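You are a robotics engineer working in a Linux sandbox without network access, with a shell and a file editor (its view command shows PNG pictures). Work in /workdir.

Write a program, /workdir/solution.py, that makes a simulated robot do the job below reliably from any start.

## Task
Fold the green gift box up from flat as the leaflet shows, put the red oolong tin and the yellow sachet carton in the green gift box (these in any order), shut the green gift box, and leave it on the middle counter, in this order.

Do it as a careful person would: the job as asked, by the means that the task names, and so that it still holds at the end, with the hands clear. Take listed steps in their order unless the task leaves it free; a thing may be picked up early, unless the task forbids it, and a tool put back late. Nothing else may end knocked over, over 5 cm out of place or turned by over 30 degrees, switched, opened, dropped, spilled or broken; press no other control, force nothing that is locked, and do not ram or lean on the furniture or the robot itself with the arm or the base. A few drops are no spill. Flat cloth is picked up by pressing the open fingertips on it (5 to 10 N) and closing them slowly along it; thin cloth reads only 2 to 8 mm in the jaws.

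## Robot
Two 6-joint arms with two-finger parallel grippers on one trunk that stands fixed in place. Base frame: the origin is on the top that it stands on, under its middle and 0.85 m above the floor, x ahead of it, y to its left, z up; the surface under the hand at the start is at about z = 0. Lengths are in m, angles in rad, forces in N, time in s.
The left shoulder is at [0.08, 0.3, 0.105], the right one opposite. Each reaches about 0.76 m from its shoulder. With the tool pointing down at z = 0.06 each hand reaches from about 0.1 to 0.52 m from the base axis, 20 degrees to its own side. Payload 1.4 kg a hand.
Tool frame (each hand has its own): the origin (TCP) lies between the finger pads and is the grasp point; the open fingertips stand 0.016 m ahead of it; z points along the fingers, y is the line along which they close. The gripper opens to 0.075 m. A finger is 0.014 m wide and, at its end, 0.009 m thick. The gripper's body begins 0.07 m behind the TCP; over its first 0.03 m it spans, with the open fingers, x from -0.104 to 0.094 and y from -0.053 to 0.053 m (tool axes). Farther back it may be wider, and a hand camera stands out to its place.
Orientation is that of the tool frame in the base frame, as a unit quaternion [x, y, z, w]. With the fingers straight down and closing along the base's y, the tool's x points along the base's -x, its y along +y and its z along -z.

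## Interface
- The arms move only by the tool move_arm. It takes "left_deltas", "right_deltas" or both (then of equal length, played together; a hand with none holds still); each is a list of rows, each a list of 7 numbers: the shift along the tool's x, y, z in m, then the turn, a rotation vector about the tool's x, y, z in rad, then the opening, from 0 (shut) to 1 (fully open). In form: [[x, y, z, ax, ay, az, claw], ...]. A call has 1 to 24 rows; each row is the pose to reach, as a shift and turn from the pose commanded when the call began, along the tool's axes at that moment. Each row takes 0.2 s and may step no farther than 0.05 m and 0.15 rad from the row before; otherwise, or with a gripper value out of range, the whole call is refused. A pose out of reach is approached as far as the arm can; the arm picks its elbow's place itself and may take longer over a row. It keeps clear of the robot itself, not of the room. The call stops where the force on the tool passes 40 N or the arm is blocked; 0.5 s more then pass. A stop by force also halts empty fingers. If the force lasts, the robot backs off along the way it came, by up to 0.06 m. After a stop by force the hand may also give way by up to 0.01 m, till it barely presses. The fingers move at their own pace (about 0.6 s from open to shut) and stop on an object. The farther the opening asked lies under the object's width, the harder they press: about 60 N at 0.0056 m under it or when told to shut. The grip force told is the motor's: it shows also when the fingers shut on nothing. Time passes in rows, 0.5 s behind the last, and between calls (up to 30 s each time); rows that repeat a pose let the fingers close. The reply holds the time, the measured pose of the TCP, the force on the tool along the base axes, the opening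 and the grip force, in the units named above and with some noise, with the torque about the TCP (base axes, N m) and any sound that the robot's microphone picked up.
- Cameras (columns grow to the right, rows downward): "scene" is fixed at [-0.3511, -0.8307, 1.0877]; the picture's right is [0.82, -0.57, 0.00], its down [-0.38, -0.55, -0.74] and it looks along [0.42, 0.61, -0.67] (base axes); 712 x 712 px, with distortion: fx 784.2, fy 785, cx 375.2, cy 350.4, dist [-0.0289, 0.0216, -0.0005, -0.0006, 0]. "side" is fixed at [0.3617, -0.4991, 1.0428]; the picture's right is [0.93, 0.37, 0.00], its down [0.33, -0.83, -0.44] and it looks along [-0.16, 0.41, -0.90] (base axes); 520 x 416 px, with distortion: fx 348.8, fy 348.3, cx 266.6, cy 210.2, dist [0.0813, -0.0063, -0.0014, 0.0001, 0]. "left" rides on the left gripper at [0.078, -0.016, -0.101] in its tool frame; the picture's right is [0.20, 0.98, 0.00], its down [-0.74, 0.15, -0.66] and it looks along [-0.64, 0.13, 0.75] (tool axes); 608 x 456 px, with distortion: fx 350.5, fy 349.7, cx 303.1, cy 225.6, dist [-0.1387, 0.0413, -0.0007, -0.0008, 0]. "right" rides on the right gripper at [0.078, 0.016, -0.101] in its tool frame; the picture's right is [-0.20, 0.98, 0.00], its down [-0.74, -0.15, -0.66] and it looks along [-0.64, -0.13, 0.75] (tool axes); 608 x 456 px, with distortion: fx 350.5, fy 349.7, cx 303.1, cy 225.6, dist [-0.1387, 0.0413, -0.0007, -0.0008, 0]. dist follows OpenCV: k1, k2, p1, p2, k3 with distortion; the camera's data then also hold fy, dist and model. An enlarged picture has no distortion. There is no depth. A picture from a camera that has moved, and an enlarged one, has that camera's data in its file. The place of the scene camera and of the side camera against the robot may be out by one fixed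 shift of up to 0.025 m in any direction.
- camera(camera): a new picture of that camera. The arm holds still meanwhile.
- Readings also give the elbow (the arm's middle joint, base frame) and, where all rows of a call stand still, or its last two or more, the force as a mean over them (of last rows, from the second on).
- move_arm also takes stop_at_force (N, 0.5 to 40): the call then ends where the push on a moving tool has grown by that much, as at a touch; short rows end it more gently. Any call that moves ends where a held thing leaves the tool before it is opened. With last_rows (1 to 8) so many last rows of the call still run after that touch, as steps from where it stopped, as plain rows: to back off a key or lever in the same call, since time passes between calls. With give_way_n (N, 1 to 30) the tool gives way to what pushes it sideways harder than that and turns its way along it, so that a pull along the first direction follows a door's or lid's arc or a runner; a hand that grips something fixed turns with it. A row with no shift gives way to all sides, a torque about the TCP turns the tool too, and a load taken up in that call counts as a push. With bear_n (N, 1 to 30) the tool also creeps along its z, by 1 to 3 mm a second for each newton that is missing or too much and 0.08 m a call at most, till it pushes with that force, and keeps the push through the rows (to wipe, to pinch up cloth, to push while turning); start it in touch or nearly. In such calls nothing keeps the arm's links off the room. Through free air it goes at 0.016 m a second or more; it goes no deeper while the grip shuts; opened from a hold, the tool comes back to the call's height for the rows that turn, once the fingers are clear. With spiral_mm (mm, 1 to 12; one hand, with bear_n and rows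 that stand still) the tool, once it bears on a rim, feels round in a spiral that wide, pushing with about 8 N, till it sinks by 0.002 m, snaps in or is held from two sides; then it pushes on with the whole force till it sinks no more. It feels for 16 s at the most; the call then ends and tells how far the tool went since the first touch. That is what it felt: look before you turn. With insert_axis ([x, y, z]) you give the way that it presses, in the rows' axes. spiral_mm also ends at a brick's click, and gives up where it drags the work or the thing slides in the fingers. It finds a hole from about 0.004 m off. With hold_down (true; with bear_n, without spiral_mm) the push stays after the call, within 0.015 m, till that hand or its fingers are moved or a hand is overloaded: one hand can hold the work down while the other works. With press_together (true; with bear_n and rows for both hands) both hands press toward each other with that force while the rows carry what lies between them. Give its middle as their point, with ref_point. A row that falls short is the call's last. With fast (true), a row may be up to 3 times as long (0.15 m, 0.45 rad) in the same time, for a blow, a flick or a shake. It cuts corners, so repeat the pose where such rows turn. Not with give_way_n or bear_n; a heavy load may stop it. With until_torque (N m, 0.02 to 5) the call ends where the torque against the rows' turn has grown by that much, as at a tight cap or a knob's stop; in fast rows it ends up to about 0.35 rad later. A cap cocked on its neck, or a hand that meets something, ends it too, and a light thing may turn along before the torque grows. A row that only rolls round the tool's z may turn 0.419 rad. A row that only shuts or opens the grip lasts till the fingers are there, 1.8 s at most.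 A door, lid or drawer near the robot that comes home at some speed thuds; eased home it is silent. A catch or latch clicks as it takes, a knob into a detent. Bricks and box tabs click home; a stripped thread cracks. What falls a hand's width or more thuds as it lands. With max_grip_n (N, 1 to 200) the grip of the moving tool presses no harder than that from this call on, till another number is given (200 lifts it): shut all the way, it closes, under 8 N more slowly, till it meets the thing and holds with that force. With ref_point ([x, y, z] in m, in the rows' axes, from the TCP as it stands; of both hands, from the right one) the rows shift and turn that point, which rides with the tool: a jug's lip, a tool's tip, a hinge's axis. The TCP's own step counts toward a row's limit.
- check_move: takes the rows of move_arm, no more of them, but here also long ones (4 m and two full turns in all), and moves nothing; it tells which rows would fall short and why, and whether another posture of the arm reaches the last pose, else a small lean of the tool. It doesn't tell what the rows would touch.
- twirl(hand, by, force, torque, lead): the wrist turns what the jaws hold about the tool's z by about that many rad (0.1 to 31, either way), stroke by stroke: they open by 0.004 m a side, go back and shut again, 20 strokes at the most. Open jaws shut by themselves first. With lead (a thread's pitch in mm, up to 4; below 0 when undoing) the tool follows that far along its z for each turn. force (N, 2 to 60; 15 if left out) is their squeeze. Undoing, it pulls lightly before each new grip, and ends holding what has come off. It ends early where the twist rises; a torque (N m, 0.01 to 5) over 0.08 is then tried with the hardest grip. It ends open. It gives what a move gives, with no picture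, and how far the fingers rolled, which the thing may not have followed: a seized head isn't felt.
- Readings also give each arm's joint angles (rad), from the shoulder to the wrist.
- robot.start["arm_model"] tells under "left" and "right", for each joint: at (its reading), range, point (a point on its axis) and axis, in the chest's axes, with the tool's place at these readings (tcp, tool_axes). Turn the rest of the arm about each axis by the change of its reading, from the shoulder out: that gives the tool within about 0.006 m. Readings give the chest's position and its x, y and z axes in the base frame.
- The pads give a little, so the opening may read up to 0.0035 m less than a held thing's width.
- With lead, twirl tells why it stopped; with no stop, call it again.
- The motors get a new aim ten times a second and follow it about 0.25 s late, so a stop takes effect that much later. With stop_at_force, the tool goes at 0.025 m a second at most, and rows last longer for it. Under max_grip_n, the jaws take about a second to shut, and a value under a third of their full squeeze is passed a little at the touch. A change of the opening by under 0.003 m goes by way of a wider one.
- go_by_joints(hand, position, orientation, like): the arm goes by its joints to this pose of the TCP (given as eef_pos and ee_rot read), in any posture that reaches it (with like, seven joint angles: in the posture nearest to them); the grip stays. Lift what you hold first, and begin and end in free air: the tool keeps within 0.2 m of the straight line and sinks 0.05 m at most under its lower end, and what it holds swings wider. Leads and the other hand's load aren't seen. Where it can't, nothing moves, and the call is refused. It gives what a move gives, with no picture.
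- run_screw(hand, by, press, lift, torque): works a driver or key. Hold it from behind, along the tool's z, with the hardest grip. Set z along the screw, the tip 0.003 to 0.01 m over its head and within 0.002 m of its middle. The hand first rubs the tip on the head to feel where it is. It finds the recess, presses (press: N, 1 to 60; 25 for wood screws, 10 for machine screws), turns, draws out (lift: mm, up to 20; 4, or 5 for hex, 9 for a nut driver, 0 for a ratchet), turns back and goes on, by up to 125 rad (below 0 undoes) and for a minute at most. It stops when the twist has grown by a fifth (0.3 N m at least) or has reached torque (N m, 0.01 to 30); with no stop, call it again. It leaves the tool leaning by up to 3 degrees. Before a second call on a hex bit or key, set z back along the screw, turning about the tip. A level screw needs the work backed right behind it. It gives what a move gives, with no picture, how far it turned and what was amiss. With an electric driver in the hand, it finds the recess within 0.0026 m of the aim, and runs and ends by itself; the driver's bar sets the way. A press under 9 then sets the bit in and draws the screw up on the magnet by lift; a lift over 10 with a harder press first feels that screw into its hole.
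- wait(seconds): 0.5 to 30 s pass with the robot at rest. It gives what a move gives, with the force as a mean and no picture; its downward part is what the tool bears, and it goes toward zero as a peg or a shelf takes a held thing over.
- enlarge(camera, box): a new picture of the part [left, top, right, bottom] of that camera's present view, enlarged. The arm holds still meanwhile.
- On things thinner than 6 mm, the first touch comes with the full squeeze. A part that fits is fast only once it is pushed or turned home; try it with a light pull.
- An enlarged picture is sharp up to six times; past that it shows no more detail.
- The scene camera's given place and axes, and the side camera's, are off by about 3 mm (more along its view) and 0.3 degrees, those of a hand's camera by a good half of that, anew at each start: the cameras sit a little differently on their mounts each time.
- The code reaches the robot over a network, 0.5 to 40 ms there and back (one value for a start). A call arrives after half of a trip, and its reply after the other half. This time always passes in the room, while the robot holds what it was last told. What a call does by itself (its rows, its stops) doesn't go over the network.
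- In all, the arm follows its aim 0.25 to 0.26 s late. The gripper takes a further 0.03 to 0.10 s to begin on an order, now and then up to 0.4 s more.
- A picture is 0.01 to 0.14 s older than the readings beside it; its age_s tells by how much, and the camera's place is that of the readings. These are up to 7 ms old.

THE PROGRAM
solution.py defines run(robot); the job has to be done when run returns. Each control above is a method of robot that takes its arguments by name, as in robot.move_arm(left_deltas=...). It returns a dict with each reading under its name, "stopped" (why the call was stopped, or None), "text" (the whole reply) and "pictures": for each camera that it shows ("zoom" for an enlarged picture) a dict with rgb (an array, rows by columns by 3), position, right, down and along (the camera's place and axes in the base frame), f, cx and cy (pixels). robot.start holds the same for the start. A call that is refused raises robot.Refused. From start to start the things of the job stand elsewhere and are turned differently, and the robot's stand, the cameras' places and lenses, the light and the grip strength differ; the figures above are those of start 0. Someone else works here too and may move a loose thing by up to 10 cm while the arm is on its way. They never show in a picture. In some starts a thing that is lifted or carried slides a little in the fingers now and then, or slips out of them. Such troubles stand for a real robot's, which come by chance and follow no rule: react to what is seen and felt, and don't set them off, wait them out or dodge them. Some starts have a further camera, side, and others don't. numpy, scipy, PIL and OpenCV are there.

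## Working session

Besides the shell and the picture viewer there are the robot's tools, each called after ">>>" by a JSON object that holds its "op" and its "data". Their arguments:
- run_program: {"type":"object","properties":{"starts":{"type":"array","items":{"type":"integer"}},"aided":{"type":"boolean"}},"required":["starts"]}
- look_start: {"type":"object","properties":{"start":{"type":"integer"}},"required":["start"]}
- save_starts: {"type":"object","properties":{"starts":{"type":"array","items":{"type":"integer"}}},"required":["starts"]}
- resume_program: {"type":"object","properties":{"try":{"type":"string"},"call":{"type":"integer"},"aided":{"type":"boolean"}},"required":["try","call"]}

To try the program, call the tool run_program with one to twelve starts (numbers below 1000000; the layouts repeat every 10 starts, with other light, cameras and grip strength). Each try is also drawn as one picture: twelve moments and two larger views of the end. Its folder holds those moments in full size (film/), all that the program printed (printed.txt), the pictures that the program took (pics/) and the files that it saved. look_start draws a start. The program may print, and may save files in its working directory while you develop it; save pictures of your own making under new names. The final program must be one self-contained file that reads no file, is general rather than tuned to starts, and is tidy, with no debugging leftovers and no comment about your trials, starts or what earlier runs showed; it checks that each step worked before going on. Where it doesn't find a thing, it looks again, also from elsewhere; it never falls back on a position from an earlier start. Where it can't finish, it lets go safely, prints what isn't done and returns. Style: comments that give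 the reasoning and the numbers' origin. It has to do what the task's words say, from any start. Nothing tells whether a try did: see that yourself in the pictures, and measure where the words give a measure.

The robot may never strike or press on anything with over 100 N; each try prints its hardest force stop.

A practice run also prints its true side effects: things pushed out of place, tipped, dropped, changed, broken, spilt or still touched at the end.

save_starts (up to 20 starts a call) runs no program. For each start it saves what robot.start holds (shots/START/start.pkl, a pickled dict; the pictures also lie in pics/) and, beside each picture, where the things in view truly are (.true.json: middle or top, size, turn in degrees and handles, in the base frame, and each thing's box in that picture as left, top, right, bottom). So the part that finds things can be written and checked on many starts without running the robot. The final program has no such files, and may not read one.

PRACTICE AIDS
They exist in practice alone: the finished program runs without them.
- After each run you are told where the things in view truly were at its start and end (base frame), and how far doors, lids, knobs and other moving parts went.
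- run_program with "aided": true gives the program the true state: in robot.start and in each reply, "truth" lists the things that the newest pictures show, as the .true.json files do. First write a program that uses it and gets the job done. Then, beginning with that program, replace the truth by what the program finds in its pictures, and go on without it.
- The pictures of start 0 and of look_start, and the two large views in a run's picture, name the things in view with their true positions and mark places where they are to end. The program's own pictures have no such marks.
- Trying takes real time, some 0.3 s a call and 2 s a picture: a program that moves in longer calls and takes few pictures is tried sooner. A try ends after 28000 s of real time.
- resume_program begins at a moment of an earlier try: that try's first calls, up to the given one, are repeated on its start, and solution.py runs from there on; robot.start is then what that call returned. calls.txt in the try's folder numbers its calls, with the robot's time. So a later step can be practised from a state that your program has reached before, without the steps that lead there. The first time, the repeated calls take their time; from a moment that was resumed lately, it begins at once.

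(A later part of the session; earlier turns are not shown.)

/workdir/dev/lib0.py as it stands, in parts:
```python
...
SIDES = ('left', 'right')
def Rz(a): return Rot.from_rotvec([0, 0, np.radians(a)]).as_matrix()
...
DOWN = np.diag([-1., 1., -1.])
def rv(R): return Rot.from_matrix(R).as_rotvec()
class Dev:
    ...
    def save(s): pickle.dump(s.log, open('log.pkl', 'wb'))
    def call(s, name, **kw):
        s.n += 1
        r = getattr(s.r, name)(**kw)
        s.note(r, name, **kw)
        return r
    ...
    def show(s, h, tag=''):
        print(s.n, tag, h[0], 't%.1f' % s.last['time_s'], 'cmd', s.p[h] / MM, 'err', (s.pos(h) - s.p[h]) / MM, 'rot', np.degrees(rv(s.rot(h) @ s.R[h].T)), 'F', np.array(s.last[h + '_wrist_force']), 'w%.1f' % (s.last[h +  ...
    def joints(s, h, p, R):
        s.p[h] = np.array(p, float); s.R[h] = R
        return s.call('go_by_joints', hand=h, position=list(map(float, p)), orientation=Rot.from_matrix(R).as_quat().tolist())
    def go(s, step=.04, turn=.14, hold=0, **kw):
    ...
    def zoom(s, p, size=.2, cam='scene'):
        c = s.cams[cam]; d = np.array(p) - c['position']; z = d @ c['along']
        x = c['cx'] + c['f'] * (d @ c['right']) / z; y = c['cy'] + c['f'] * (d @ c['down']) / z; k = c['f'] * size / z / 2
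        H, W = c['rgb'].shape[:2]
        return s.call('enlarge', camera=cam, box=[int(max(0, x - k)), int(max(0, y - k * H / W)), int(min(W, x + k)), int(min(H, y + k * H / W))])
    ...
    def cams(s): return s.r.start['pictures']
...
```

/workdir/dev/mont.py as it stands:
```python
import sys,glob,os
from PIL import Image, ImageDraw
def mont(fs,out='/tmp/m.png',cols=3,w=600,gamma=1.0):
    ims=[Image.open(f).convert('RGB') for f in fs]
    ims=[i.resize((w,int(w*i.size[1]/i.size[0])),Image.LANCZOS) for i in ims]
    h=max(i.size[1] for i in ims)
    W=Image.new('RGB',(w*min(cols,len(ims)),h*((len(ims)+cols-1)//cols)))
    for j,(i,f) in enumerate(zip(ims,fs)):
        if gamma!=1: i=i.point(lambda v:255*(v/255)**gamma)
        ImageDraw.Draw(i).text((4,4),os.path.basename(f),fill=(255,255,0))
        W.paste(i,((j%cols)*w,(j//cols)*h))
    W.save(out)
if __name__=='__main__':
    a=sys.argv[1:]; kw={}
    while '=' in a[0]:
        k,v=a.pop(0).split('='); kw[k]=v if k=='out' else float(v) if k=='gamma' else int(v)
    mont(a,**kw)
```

View /tmp/m.png

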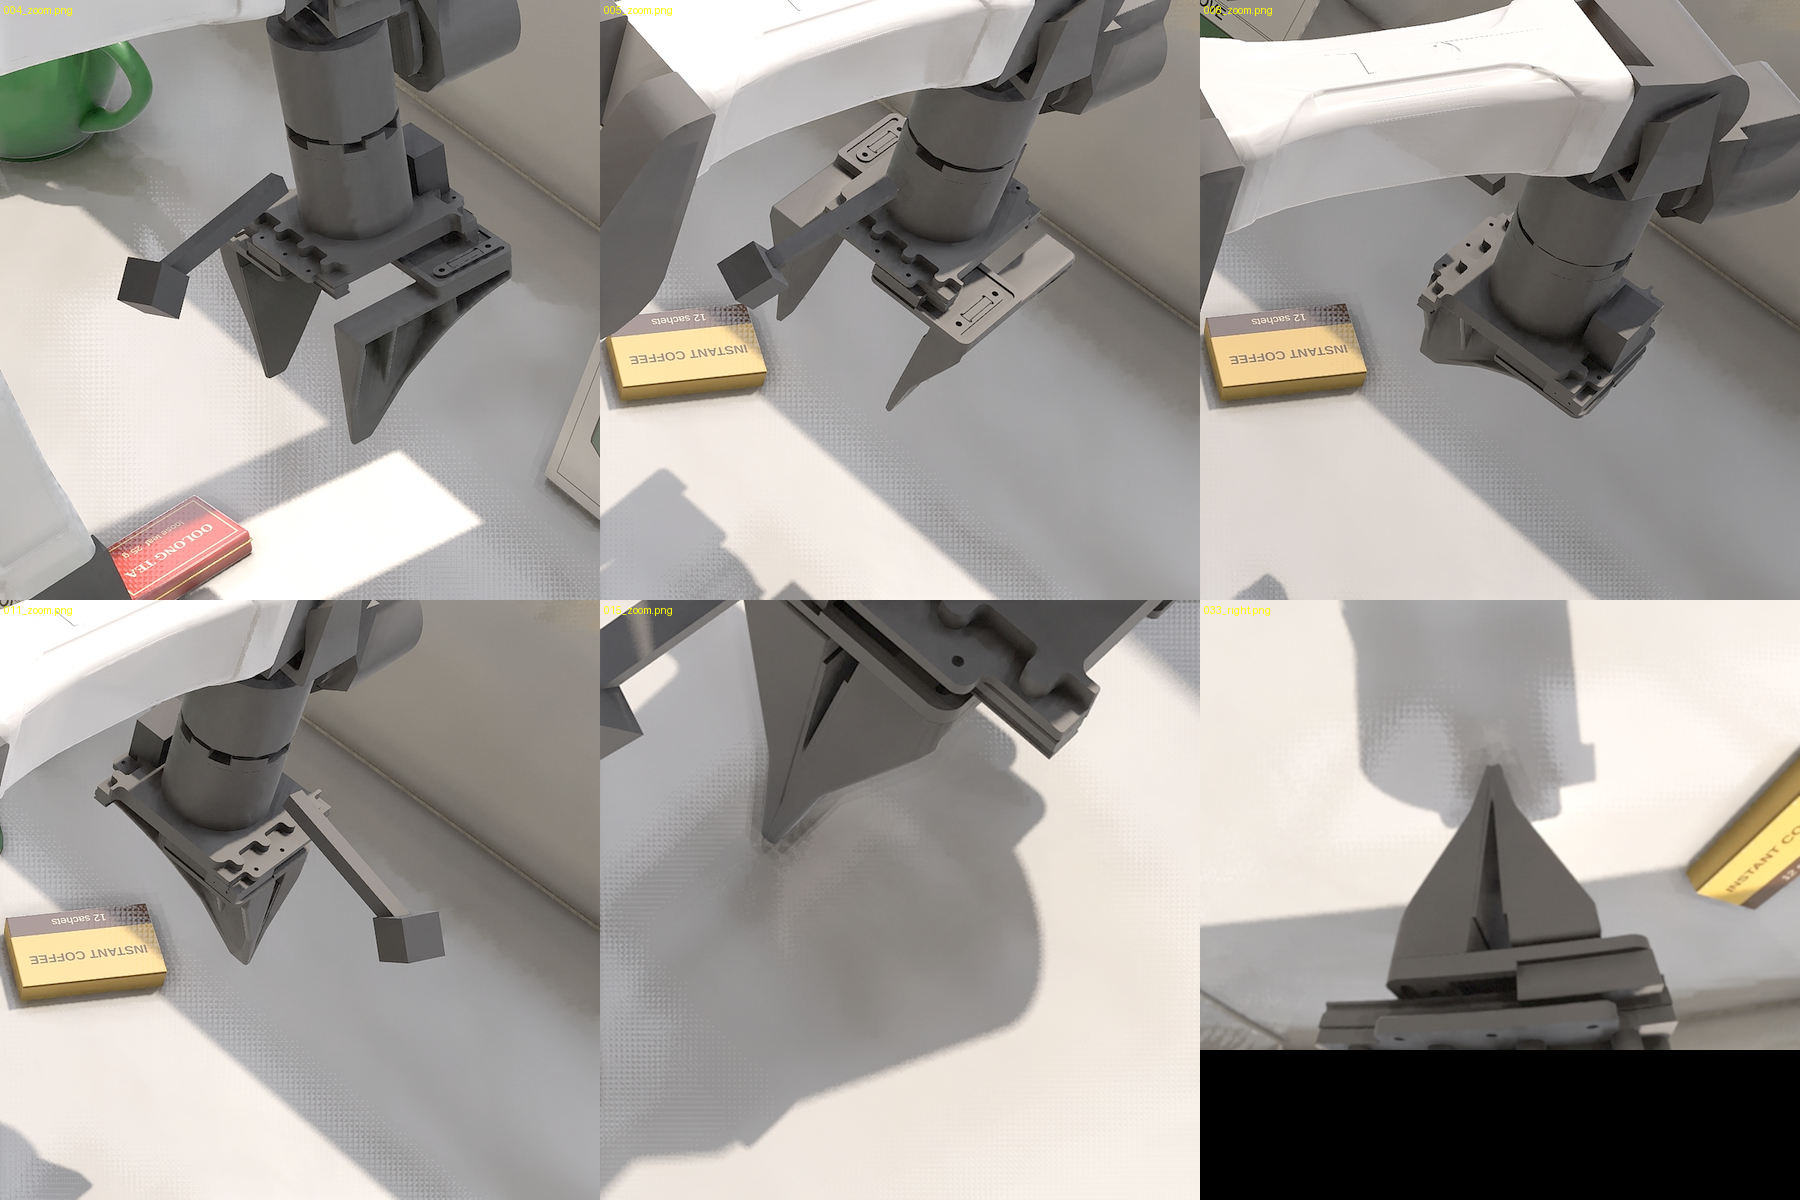

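```bash
cd /workdir/dev; cat > e2.py <<'E'
def run(robot):
    d = Dev(robot)
    try:
        d.joints('right', [.22, -.48, .20], Rz(-50) @ DOWN)
        d.zoom([.20, .0, 0], .50)
        d.zoom([.12, .10, 0], .25); d.zoom([.30, -.05, 0], .28); d.zoom([.08, -.08, 0], .25); d.zoom([.22, .15, 0], .25)
        c = d.cams['scene']['position']
        P = np.array([.36, -.02, .20]); ray = P - c; ray /= np.linalg.norm(ray)
        z = np.cross(ray, [0, 0, 1]); z /= np.linalg.norm(z)
        for name, x in (('x', ray), ('y', np.cross(z, ray) * np.sign(np.cross(z, ray)[2]))):
            for sg in (1, -1):
                xx = sg * x
                R = np.c_[xx, np.cross(z, xx), z]
                try:
                    d.joints('left', P, R)
                except robot.Refused as e:
                    print(name, sg, e); continue
                for cl in (1, 0):
                    d.go(left=[(P, R, cl)], hold=5); d.show('left', name)
                    d.zoom(P - z * .035, .16); 
                    if cl: d.zoom(P - z * .11, .34)
        d.call('enlarge', camera='left', box=[240, 130, 360, 220])
    finally:
        d.save()
E
cat lib0.py e2.py > ../solution.py
```

```text
(no output)
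```

>>> {"op": "run_program", "data": {"starts": [1]}}

```text
start 1: the program crashed; ended at 0 s after 1 calls; force stops 0; side effects: none; picture: runs/004_start1/film.png
truly, at the start (base frame, m): green gift box middle [0.147, 0.045, 0.002], turned -122.0 degrees; red oolong tin middle [0.187, 0.395, 0.009], turned -172.0 degrees; green gift box inside top [0.15, 0.043, 0.003], turned -122.0 degrees; yellow sachet carton middle [0.318, -0.242, 0.009], turned 147.0 degrees; middle counter top [0.23, 0.02, 0.0], turned -90.0 degrees; green gift box tuck flap middle [0.349, -0.082, 0.002], turned to -0.0 degrees (shut 90.0, open 0.0); green gift box right lid wing middle [0.234, -0.121, 0.002], turned to 0.0 degrees (shut 90.0, open 0.0); green gift box left inner wall middle [0.243, 0.198, 0.002], turned to -0.0 degrees (shut 90.0, open 0.0); green gift box lid middle [0.285, -0.042, 0.002], turned to -0.0 degrees (shut 90.0, open 0.0); green gift box left wall top middle [0.226, 0.17, 0.002], turned to -0.0 degrees (shut 90.0, open 0.0); green gift box left front ear middle [0.133, 0.175, 0.002], turned to -0.0 degrees (shut 90.0, open 0.0); green gift box left outer wall middle [0.208, 0.141, 0.002], turned to -0.0 degrees (shut 90.0, open 0.0); green gift box right back ear middle [0.161, -0.085, 0.002], turned to 0.0 degrees (shut 90.0, open 0.0); green gift box left lid wing middle [0.335, 0.038, 0.002], turned to 0.0 degrees (shut 90.0, open 0.0); green gift box back wall middle [0.217, 0.001, 0.002], turned to -0.0 degrees (shut 90.0, open 0.0); green gift box left back ear middle [0.27, 0.089, 0.002], turned to 0.0 degrees (shut 90.0, open 0.0)
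truly, at the end (base frame, m): green gift box middle [0.147, 0.045, 0.002], turned -122.0 degrees; red oolong tin middle [0.187, 0.395, 0.009], turned -172.0 degrees; green gift box inside top [0.15, 0.043, 0.003], turned -122.0 degrees; yellow sachet carton middle [0.318, -0.242, 0.009], turned 147.0 degrees; middle counter top [0.23, 0.02, 0.0], turned -90.0 degrees; green gift box tuck flap middle [0.349, -0.082, 0.002], turned to -0.0 degrees (shut 90.0, open 0.0); green gift box right lid wing middle [0.234, -0.121, 0.002], turned to 0.0 degrees (shut 90.0, open 0.0); green gift box left inner wall middle [0.243, 0.198, 0.002], turned to -0.0 degrees (shut 90.0, open 0.0); green gift box lid middle [0.285, -0.042, 0.002], turned to -0.0 degrees (shut 90.0, open 0.0); green gift box left wall top middle [0.226, 0.17, 0.002], turned to -0.0 degrees (shut 90.0, open 0.0); green gift box left front ear middle [0.133, 0.175, 0.002], turned to -0.0 degrees (shut 90.0, open 0.0); green gift box left outer wall middle [0.208, 0.141, 0.002], turned to -0.0 degrees (shut 90.0, open 0.0); green gift box right back ear middle [0.161, -0.085, 0.002], turned to 0.0 degrees (shut 90.0, open 0.0); green gift box left lid wing middle [0.335, 0.038, 0.002], turned to 0.0 degrees (shut 90.0, open 0.0); green gift box back wall middle [0.217, 0.001, 0.002], turned to -0.0 degrees (shut 90.0, open 0.0); green gift box left back ear middle [0.27, 0.089, 0.002], turned to 0.0 degrees (shut 90.0, open 0.0)
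truly, parts that move: green gift box tuck flap turns from 90 (shut) to 0 (open) degrees: -0 at the start, -0 to -0 on the way, -0 at the end; green gift box right lid wing turns from 90 (shut) to 0 (open) degrees: 0 at the start, 0 to 0 on the way, 0 at the end; green gift box left inner wall turns from 90 (shut) to 0 (open) degrees: -0 at the start, -0 to -0 on the way, -0 at the end; green gift box lid turns from 90 (shut) to 0 (open) degrees: -0 at the start, -0 to -0 on the way, -0 at the end; green gift box left wall top turns from 90 (shut) to 0 (open) degrees: -0 at the start, -0 to -0 on the way, -0 at the end; green gift box left front ear turns from 90 (shut) to 0 (open) degrees: -0 at the start, -0 to -0 on the way, -0 at the end; green gift box left outer wall turns from 90 (shut) to 0 (open) degrees: -0 at the start, -0 to -0 on the way, -0 at the end; green gift box right back ear turns from 90 (shut) to 0 (open) degrees: 0 at the start, 0 to 0 on the way, 0 at the end
Traceback (most recent call last):
  File "solution.py", line 80, in run
    d.joints('right', [.22, -.48, .20], Rz(-50) @ DOWN)
    ~~~~~~~~^^^^^^^^^^^^^^^^^^^^^^^^^^^^^^^^^^^^^^^^^^^
  File "solution.py", line 39, in joints
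    return s.call('go_by_joints', hand=h, position=list(map(float, p)), orientation=Rot.from_matrix(R).as_quat().tolist())
           ~~~~~~^^^^^^^^^^^^^^^^^^^^^^^^^^^^^^^^^^^^^^^^^^^^^^^^^^^^^^^^^^^^^^^^^^^^^^^^^^^^^^^^^^^^^^^^^^^^^^^^^^^^^^^^^
  File "solution.py", line 30, in call
    r = getattr(s.r, name)(**kw)
Refused: it found no way there; nothing moved
```

```bash
cd /workdir; d=$(ls -d runs/* | tail -1); ls $d/pics | grep -v json | tr '\n' ' '; python3 dev/mont.py gamma=0.6 cols=4 w=450 $(ls $d/pics/*zoom.png | tail -n +6)
```

```text
000_left.png 000_right.png 000_scene.png 000_side.png ls: cannot access 'runs/004_start1/pics/*zoom.png': No such file or directory
Traceback (most recent call last):
  File "/workdir/dev/mont.py", line 15, in <module>
    while '=' in a[0]:
                 ~^^^
IndexError: list index out of range
```

View /tmp/m.png

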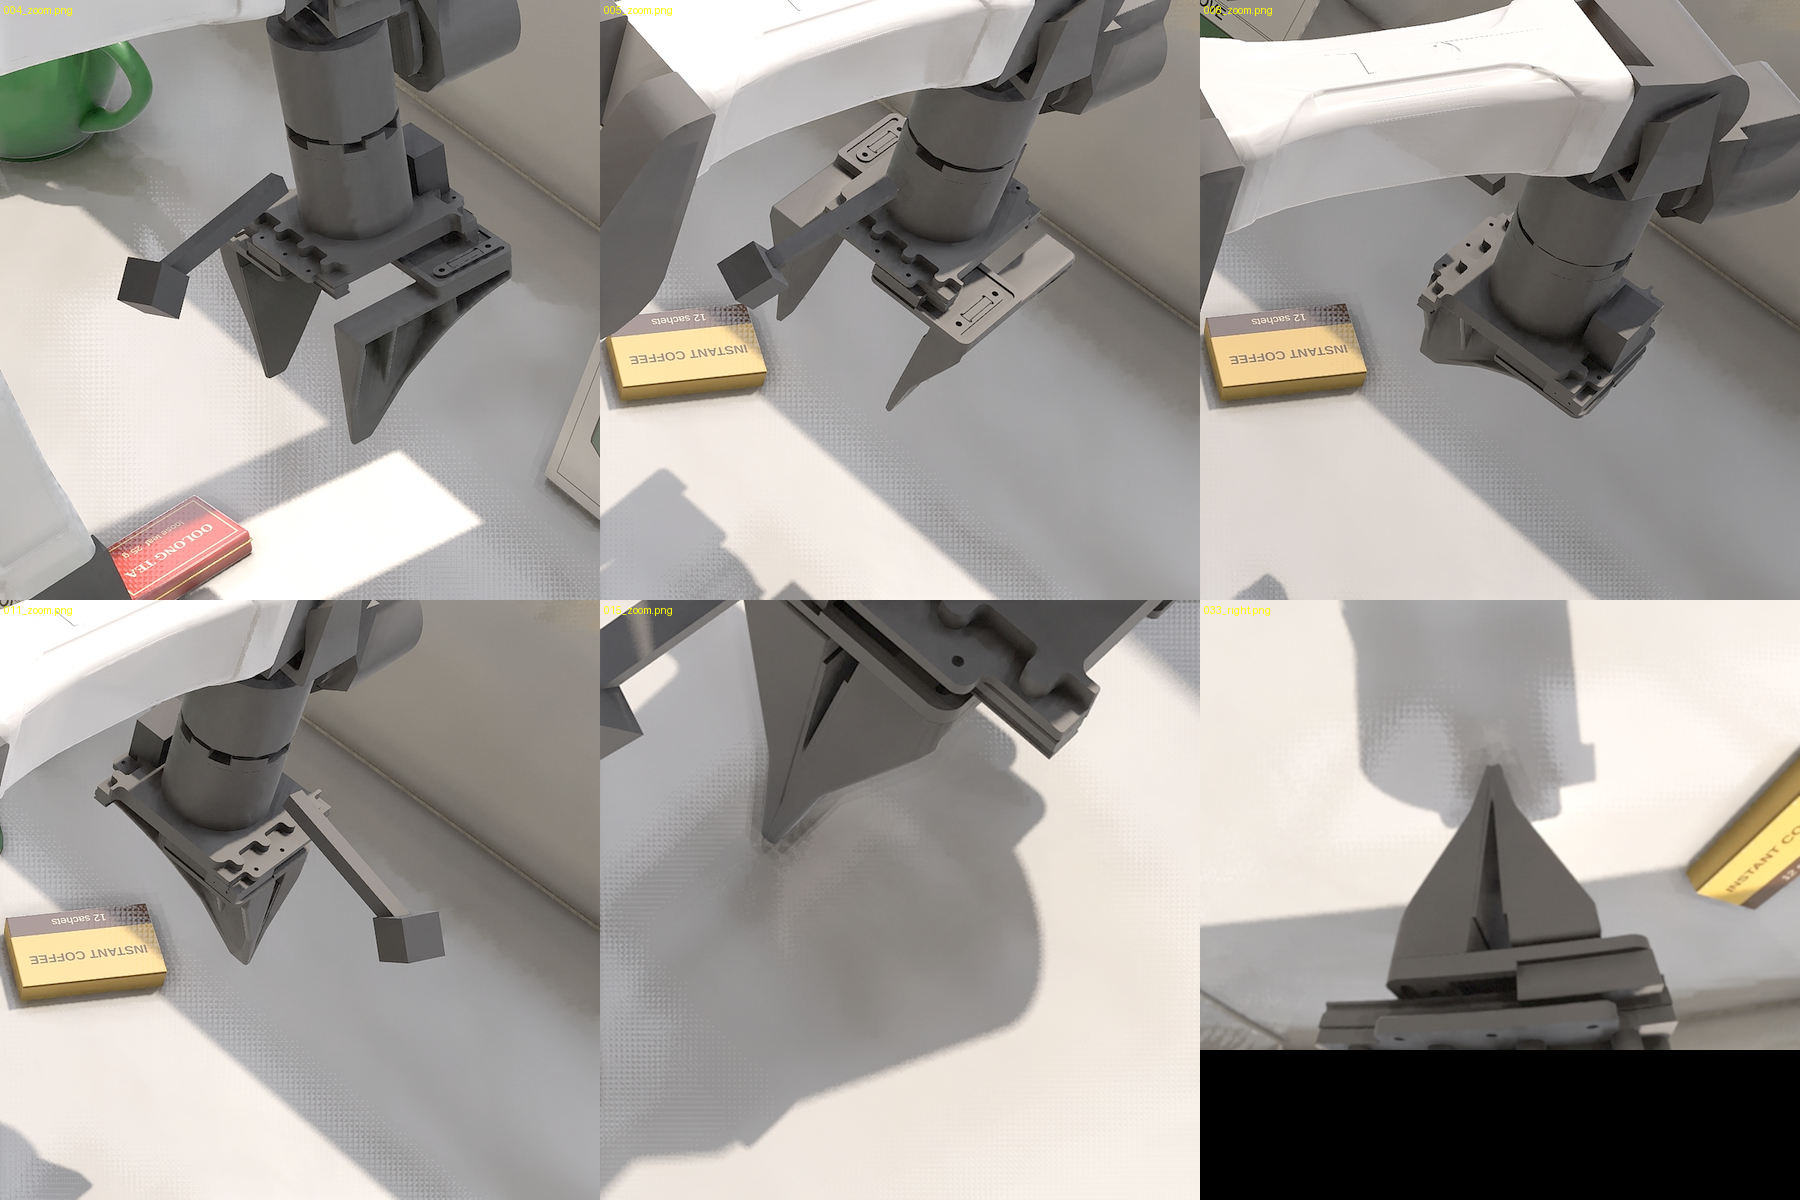

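```bash
cd /workdir/dev; cat > kin.py <<'E'
FOOT = {'left': np.array([.06, .3, .105]), 'right': np.array([.06, -.3, .105])}
L1, L2, BEND, L4, L5, OFF = .264, .2523, .2403, .074, .1664, .0439
LO = np.array([-2.58, -1.5359, .0349, -1.5359, -1.5359, -2.0595]); HI = np.array([2.58, 2.0595, 3.0543, 1.5359, 1.5359, 2.0595])
def rz(a): c, s = np.cos(a), np.sin(a); return np.array([[c, -s, 0], [s, c, 0], [0, 0, 1]])
def ry(a): c, s = np.cos(a), np.sin(a); return np.array([[c, 0, s], [0, 1, 0], [-s, 0, c]])
def rx(a): c, s = np.cos(a), np.sin(a); return np.array([[1, 0, 0], [0, c, -s], [0, s, c]])
def canon(h, j):
    m = -1 if h == 'left' else 1
    return np.array([m * j[0], j[1], j[3], j[4], m * (j[5] - np.pi / 2), m * j[6]])
def fk(h, q, full=False):
    A = rz(q[0]); S = FOOT[h] + A @ [.02, 0, 0]
    E = S + A @ ry(q[1]) @ [0, 0, L1]
    W = E + A @ ry(q[1] + q[2] - BEND) @ [0, 0, L2]
    B = A @ ry(q[1] + q[2] + q[3]); P5 = W + B @ [0, 0, L4]
    R = B @ rx(q[4]) @ rz(q[5]); p = P5 + R @ [OFF, 0, L5]
    return (p, R, S, E, W, P5, B) if full else (p, R)
def ik(h, p, R):
    P5 = p - R @ [OFF, 0, L5] - FOOT[h]
    q1 = np.arctan2(P5[1], P5[0]); T = rz(-q1) @ R
    q5 = -np.arcsin(T[1, 2]); pitch = np.arctan2(T[0, 2], T[2, 2]) % (2 * np.pi)
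    q6 = np.arctan2(T[1, 0], T[1, 1])
    r = np.hypot(P5[0], P5[1]) - .02 - L4 * np.sin(pitch); z = P5[2] - L4 * np.cos(pitch)
    c = (r * r + z * z - L1 * L1 - L2 * L2) / (2 * L1 * L2)
    e = np.arccos(np.clip(c, -1, 1)); q2 = np.arctan2(r, z) - np.arctan2(L2 * np.sin(e), L1 + L2 * np.cos(e))
    q = np.array([q1, q2, e + BEND, pitch - q2 - e - BEND, q5, q6])
    return q, min(np.min(q - LO), np.min(HI - q), (.97 - c) * 4)
E
cat > t.py <<'E'
exec(open('lib0.py').read()); exec(open('kin.py').read())
np.set_printoptions(precision=3)
for e in pickle.load(open('../runs/003_start1/log.pkl','rb'))[:14:2]:
    if 'left_eef_pos' not in e: continue
    for h in SIDES:
        q=canon(h,e[h+'_joint angles']); p,R=fk(h,q); Rm=Rot.from_quat(e[h+'_ee_rot']).as_matrix()
        print(h,(p-e[h+'_eef_pos'])*1e3,np.degrees(rv(R@Rm.T)),ik(h,p,R)[0]-q)
print(ik('right',np.array([.22,-.48,.2]),Rz(-50)@DOWN))
print(ik('right',np.array([.22,-.48,.15]),Rz(-50)@DOWN))
E
python3 t.py; sed -i 's/\[.22, -.48, .20\]/[.22, -.48, .15]/' e2.py; cat lib0.py kin.py e2.py > ../solution.py
```

```text
left [ 0.098  0.025 -0.094] [ 0.031 -0.007 -0.059] [ 0. -0.  0. -0. -0.  0.]
right [ 0.437 -0.043 -0.496] [ 0.049 -0.031  0.059] [ 0.  0.  0. -0.  0.  0.]
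left [-0.072  0.188 -0.456] [0.012 0.137 0.057] [ 0.  0.  0. -0.  0.  0.]
right [ 0.258 -0.133 -0.102] [-0.111 -0.032 -0.057] [ 0. -0.  0. -0. -0.  0.]
left [-0.081  0.088 -0.113] [0.012 0.023 0.057] [ 0. -0.  0. -0.  0.  0.]
right [-0.016  0.076  0.153] [-0.039 -0.129 -0.008] [ 0. -0.  0. -0. -0.  0.]
left [ 0.119  0.088 -0.013] [0.012 0.023 0.057] [ 0. -0.  0. -0.  0.  0.]
right [ 0.463  0.186 -0.214] [ 0.049 -0.102 -0.001] [ 0.  0.  0. -0.  0.  0.]
left [ 0.219  0.088 -0.013] [0.012 0.023 0.057] [ 0. -0.  0. -0.  0.  0.]
right [ 0.313 -0.094 -0.44 ] [-0.043  0.013  0.058] [-0. -0.  0. -0.  0. -0.]
(array([-0.849,  0.087,  1.433,  1.622, -0.   ,  0.024]), np.float64(-0.08567467425227004))
(array([-0.849,  0.051,  1.674,  1.417, -0.   ,  0.024]), np.float64(0.1191373319950697))
```

>>> {"op": "run_program", "data": {"starts": [1], "aided": true}}

```text
start 1: the program ran to its end; ended at 14 s after 21 calls; force stops 0; side effects: none; picture: runs/005_start1/film.png
truly, at the start (base frame, m): green gift box middle [0.147, 0.045, 0.002], turned -122.0 degrees; red oolong tin middle [0.187, 0.395, 0.009], turned -172.0 degrees; green gift box inside top [0.15, 0.043, 0.003], turned -122.0 degrees; yellow sachet carton middle [0.318, -0.242, 0.009], turned 147.0 degrees; middle counter top [0.23, 0.02, 0.0], turned -90.0 degrees; green gift box tuck flap middle [0.349, -0.082, 0.002], turned to -0.0 degrees (shut 90.0, open 0.0); green gift box right lid wing middle [0.234, -0.121, 0.002], turned to 0.0 degrees (shut 90.0, open 0.0); green gift box left inner wall middle [0.243, 0.198, 0.002], turned to -0.0 degrees (shut 90.0, open 0.0); green gift box lid middle [0.285, -0.042, 0.002], turned to -0.0 degrees (shut 90.0, open 0.0); green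 gift box left wall top middle [0.226, 0.17, 0.002], turned to -0.0 degrees (shut 90.0, open 0.0); green gift box left front ear middle [0.133, 0.175, 0.002], turned to -0.0 degrees (shut 90.0, open 0.0); green gift box left outer wall middle [0.208, 0.141, 0.002], turned to -0.0 degrees (shut 90.0, open 0.0); green gift box right back ear middle [0.161, -0.085, 0.002], turned to 0.0 degrees (shut 90.0, open 0.0); green gift box left lid wing middle [0.335, 0.038, 0.002], turned to 0.0 degrees (shut 90.0, open 0.0); green gift box back wall middle [0.217, 0.001, 0.002], turned to -0.0 degrees (shut 90.0, open 0.0); green gift box left back ear middle [0.27, 0.089, 0.002], turned to 0.0 degrees (shut 90.0, open 0.0)
truly, at the end (base frame, m): green gift box middle [0.147, 0.045, 0.002], turned -122.0 degrees; red oolong tin middle [0.187, 0.395, 0.009], turned -172.0 degrees; green gift box inside top [0.15, 0.043, 0.003], turned -122.0 degrees; yellow sachet carton middle [0.318, -0.242, 0.009], turned 147.0 degrees; middle counter top [0.23, 0.02, 0.0], turned -90.0 degrees; gift box leaflet middle [0.5, -0.026, 0.133], turned -90.0 degrees; green gift box left lid wing middle [0.335, 0.038, 0.002], turned to 0.0 degrees (shut 90.0, open 0.0); green gift box tuck flap middle [0.349, -0.082, 0.002], turned to -0.0 degrees (shut 90.0, open 0.0); green gift box lid middle [0.285, -0.042, 0.002], turned to -0.0 degrees (shut 90.0, open 0.0); folded tissue middle [0.117, -0.622, 0.001]; green gift box left back ear middle [0.27, 0.089, 0.002], turned to 0.0 degrees (shut 90.0, open 0.0); green gift box back wall middle [0.217, 0.001, 0.002], turned to -0.0 degrees (shut 90.0, open 0.0); green gift box right lid wing middle [0.234, -0.121, 0.002], turned to 0.0 degrees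 (shut 90.0, open 0.0); green gift box right back ear middle [0.161, -0.085, 0.002], turned to 0.0 degrees (shut 90.0, open 0.0); folded tissue middle [0.066, -0.67, 0.002]; folded tissue middle [0.104, -0.704, 0.001]
truly, parts that move: green gift box tuck flap turns from 90 (shut) to 0 (open) degrees: -0 at the start, -0 to -0 on the way, -0 at the end; green gift box right lid wing turns from 90 (shut) to 0 (open) degrees: 0 at the start, 0 to 0 on the way, 0 at the end; green gift box left inner wall turns from 90 (shut) to 0 (open) degrees: -0 at the start, -0 to -0 on the way, -0 at the end; green gift box lid turns from 90 (shut) to 0 (open) degrees: -0 at the start, -0 to -0 on the way, -0 at the end; green gift box left wall top turns from 90 (shut) to 0 (open) degrees: -0 at the start, -0 to -0 on the way, -0 at the end; green gift box left front ear turns from 90 (shut) to 0 (open) degrees: -0 at the start, -0 to -0 on the way, -0 at the end; green gift box left outer wall turns from 90 (shut) to 0 (open) degrees: -0 at the start, -0 to -0 on the way, -0 at the end; green gift box right back ear turns from 90 (shut) to 0 (open) degrees: 0 at the start, 0 to 0 on the way, 0 at the end
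8 x l t5.0 cmd [360. -20. 200.] err [-0.7 -1.2 -3.9] rot [ 0.3  0.8 -0.2] F [ 2.3 -4.1  0.1] w74.9 
11 x l t7.3 cmd [360. -20. 200.] err [ 0.  -0.2 -2.5] rot [ 0.2  0.5 -0.1] F [ 0.8 -1.2 -2.2] w0.0 
x -1 it found no way there; nothing moved
y 1 it found no way there; nothing moved
16 y l t11.7 cmd [360. -20. 200.] err [3.1 1.4 1.3] rot [ 0.9 -1.7  0.4] F [-1.4  0.7  0.9] w75.1 
19 y l t14.1 cmd [360. -20. 200.] err [3.3 1.6 1.2] rot [ 0.8 -1.7  0.3] F [-1.2  0.2  0.6] w0.2
```

```bash
cd /workdir; d=$(ls -d runs/* | tail -1); ls $d/pics | grep -v json | tr '\n' ' '; python3 dev/mont.py gamma=0.6 cols=4 w=450 $(ls $d/pics/*zoom.png | tail -n +6)
```

```text
000_left.png 000_right.png 000_scene.png 000_side.png 002_zoom.png 003_zoom.png 004_zoom.png 005_zoom.png 006_zoom.png 010_zoom.png 011_zoom.png 013_zoom.png 019_zoom.png 020_zoom.png 022_zoom.png 023_zoom.png 
```

View /tmp/m.png

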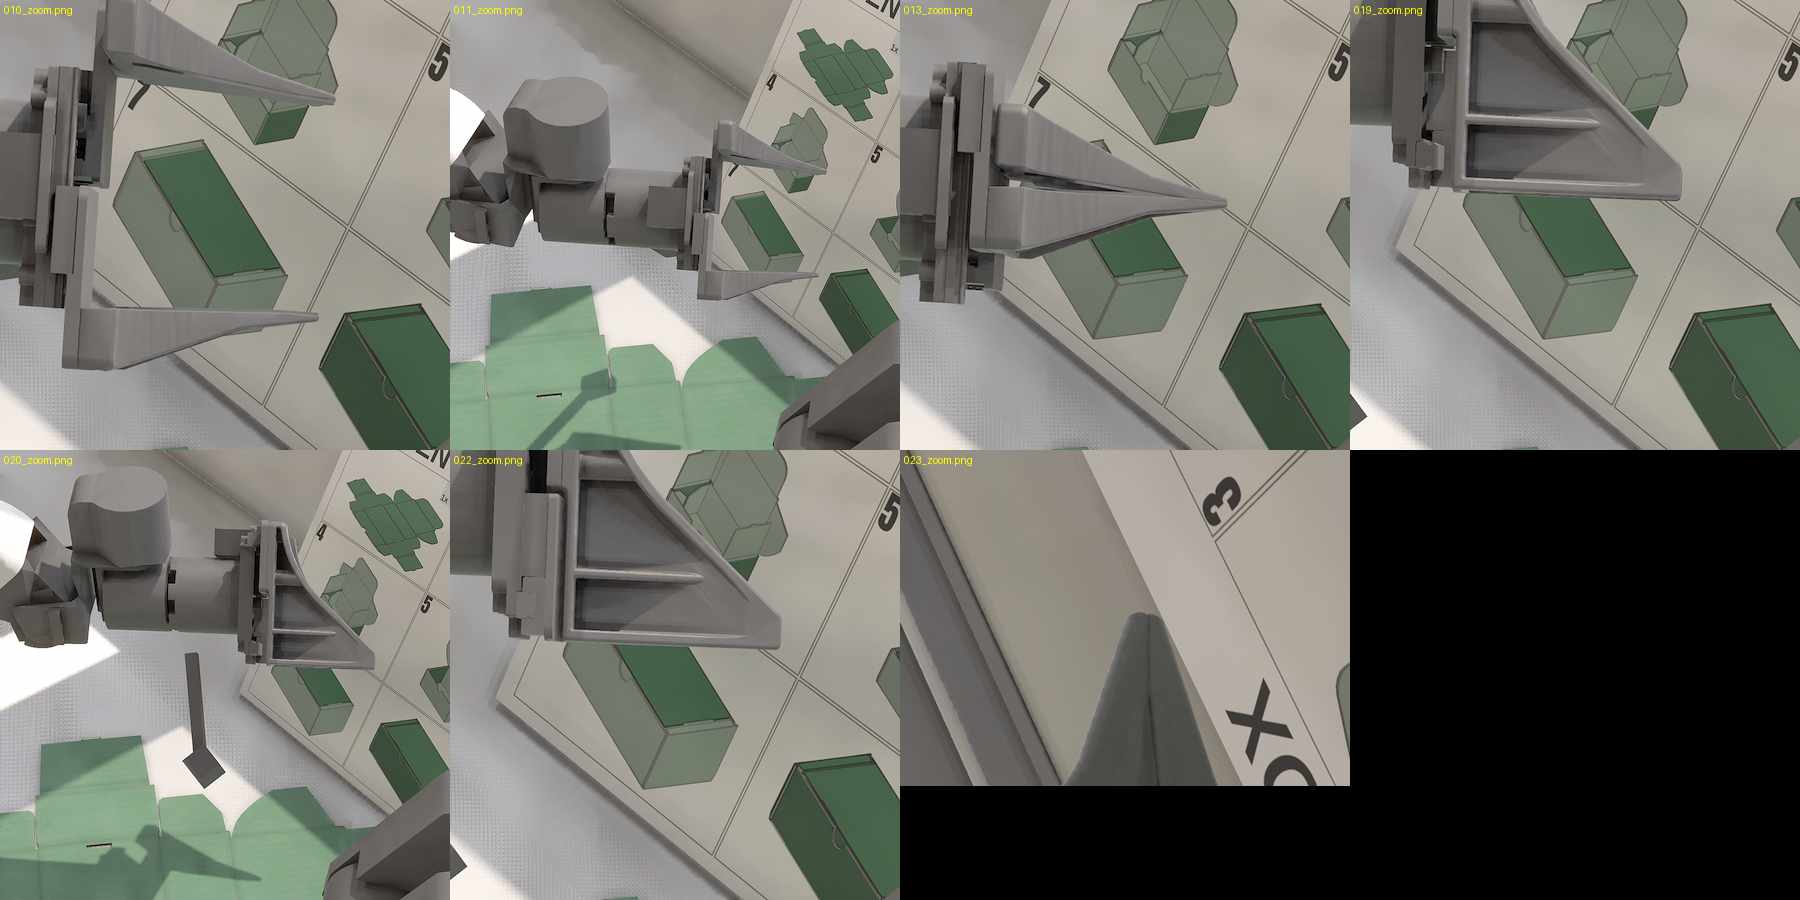

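```bash
cd /workdir/dev; cat > viz.py <<'E'
import json,cv2,numpy as np,pickle,glob
from PIL import Image
from scipy.spatial.transform import Rotation as Rot
def load(f):
    c=json.load(open(f.replace('.png','.json'))); c={k:np.array(v) if isinstance(v,list) else v for k,v in c.items()}
    c['rgb']=np.array(Image.open(f).convert('RGB')); return c
def proj(c,P):
    d=P-c['position']; z=d@c['along']; x=d@c['right']/z; y=d@c['down']/z
    if 'dist' in c:
        k1,k2,p1,p2,k3=c['dist']; r=x*x+y*y; g=1+k1*r+k2*r*r+k3*r**3
        x,y=x*g+2*p1*x*y+p2*(r+2*x*x),y*g+p1*(r+2*y*y)+2*p2*x*y
    return np.stack([c['cx']+c['f']*x,c['cy']+c.get('fy',c['f'])*y],-1)
def rect(c,o,a,b,ra,rb,s,grid=10,gamma=.6):
    A=np.arange(ra[0],ra[1],1/s); B=np.arange(rb[0],rb[1],1/s)
    P=o+(A[None,:,None]*a+B[:,None,None]*b)*1e-3
    uv=proj(c,P).astype(np.float32)
    im=cv2.remap(c['rgb'],uv[...,0],uv[...,1],cv2.INTER_LINEAR)
    im=(255*(im/255.)**gamma).astype(np.uint8)
    if grid:
        ov=im.copy()
        for x in range(int(np.ceil(ra[0]/grid))*grid,ra[1],grid):
            cv2.line(ov,(int((x-ra[0])*s),0),(int((x-ra[0])*s),len(B)),(255,0,0) if x%(5*grid)==0 else (0,0,255),1)
        for y in range(int(np.ceil(rb[0]/grid))*grid,rb[1],grid):
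            cv2.line(ov,(0,int((y-rb[0])*s)),(len(A),int((y-rb[0])*s)),(255,0,0) if y%(5*grid)==0 else (0,0,255),1)
        im=cv2.addWeighted(ov,.3,im,.7,0)
        for x in range(int(np.ceil(ra[0]/grid/5))*grid*5,ra[1],grid*5): cv2.putText(im,str(x),(int((x-ra[0])*s),12),0,.45,(255,255,0))
        for y in range(int(np.ceil(rb[0]/grid/5))*grid*5,rb[1],grid*5): cv2.putText(im,str(y),(0,int((y-rb[0])*s)),0,.45,(255,255,0))
    return im
E
cat > t.py <<'E'
from viz import *
D='../runs/005_start1/'
L={e['n']:e for e in pickle.load(open(D+'log.pkl','rb'))}
def fr(n): return np.array(L[n]['left_eef_pos']),Rot.from_quat(L[n]['left_ee_rot']).as_matrix()
p,R=fr(11); a=rect(load(D+'pics/013_zoom.png'),p,R[:,2],R[:,1],(-110,30),(-60,60),5)
p,R=fr(8); a2=rect(load(D+'pics/011_zoom.png'),p,R[:,2],R[:,1],(-250,30),(-100,100),2.5)
p,R=fr(16); b=rect(load(D+'pics/020_zoom.png'),p,R[:,2],R[:,0],(-250,30),(-130,110),2.5)
p,R=fr(19); b2=rect(load(D+'pics/022_zoom.png'),p,R[:,2],R[:,0],(-110,30),(-80,20),5)
Image.fromarray(np.vstack([np.hstack([a,b]),np.hstack([b2,a2])])).save('/tmp/m.png')
an=np.radians(-32); u=np.array([np.cos(an),np.sin(an),0]); v=np.array([-np.sin(an),np.cos(an),0])
o=np.array([.147,.045,.003])
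ims=[rect(load(D+'pics/%03d_zoom.png'%k),o,-v,-u,(-230,230),(-280,130),3.5) for k in (2,)]
Image.fromarray(ims[0]).save('/tmp/m0.png')
E
python3 t.py
```

```text
(no output)
```

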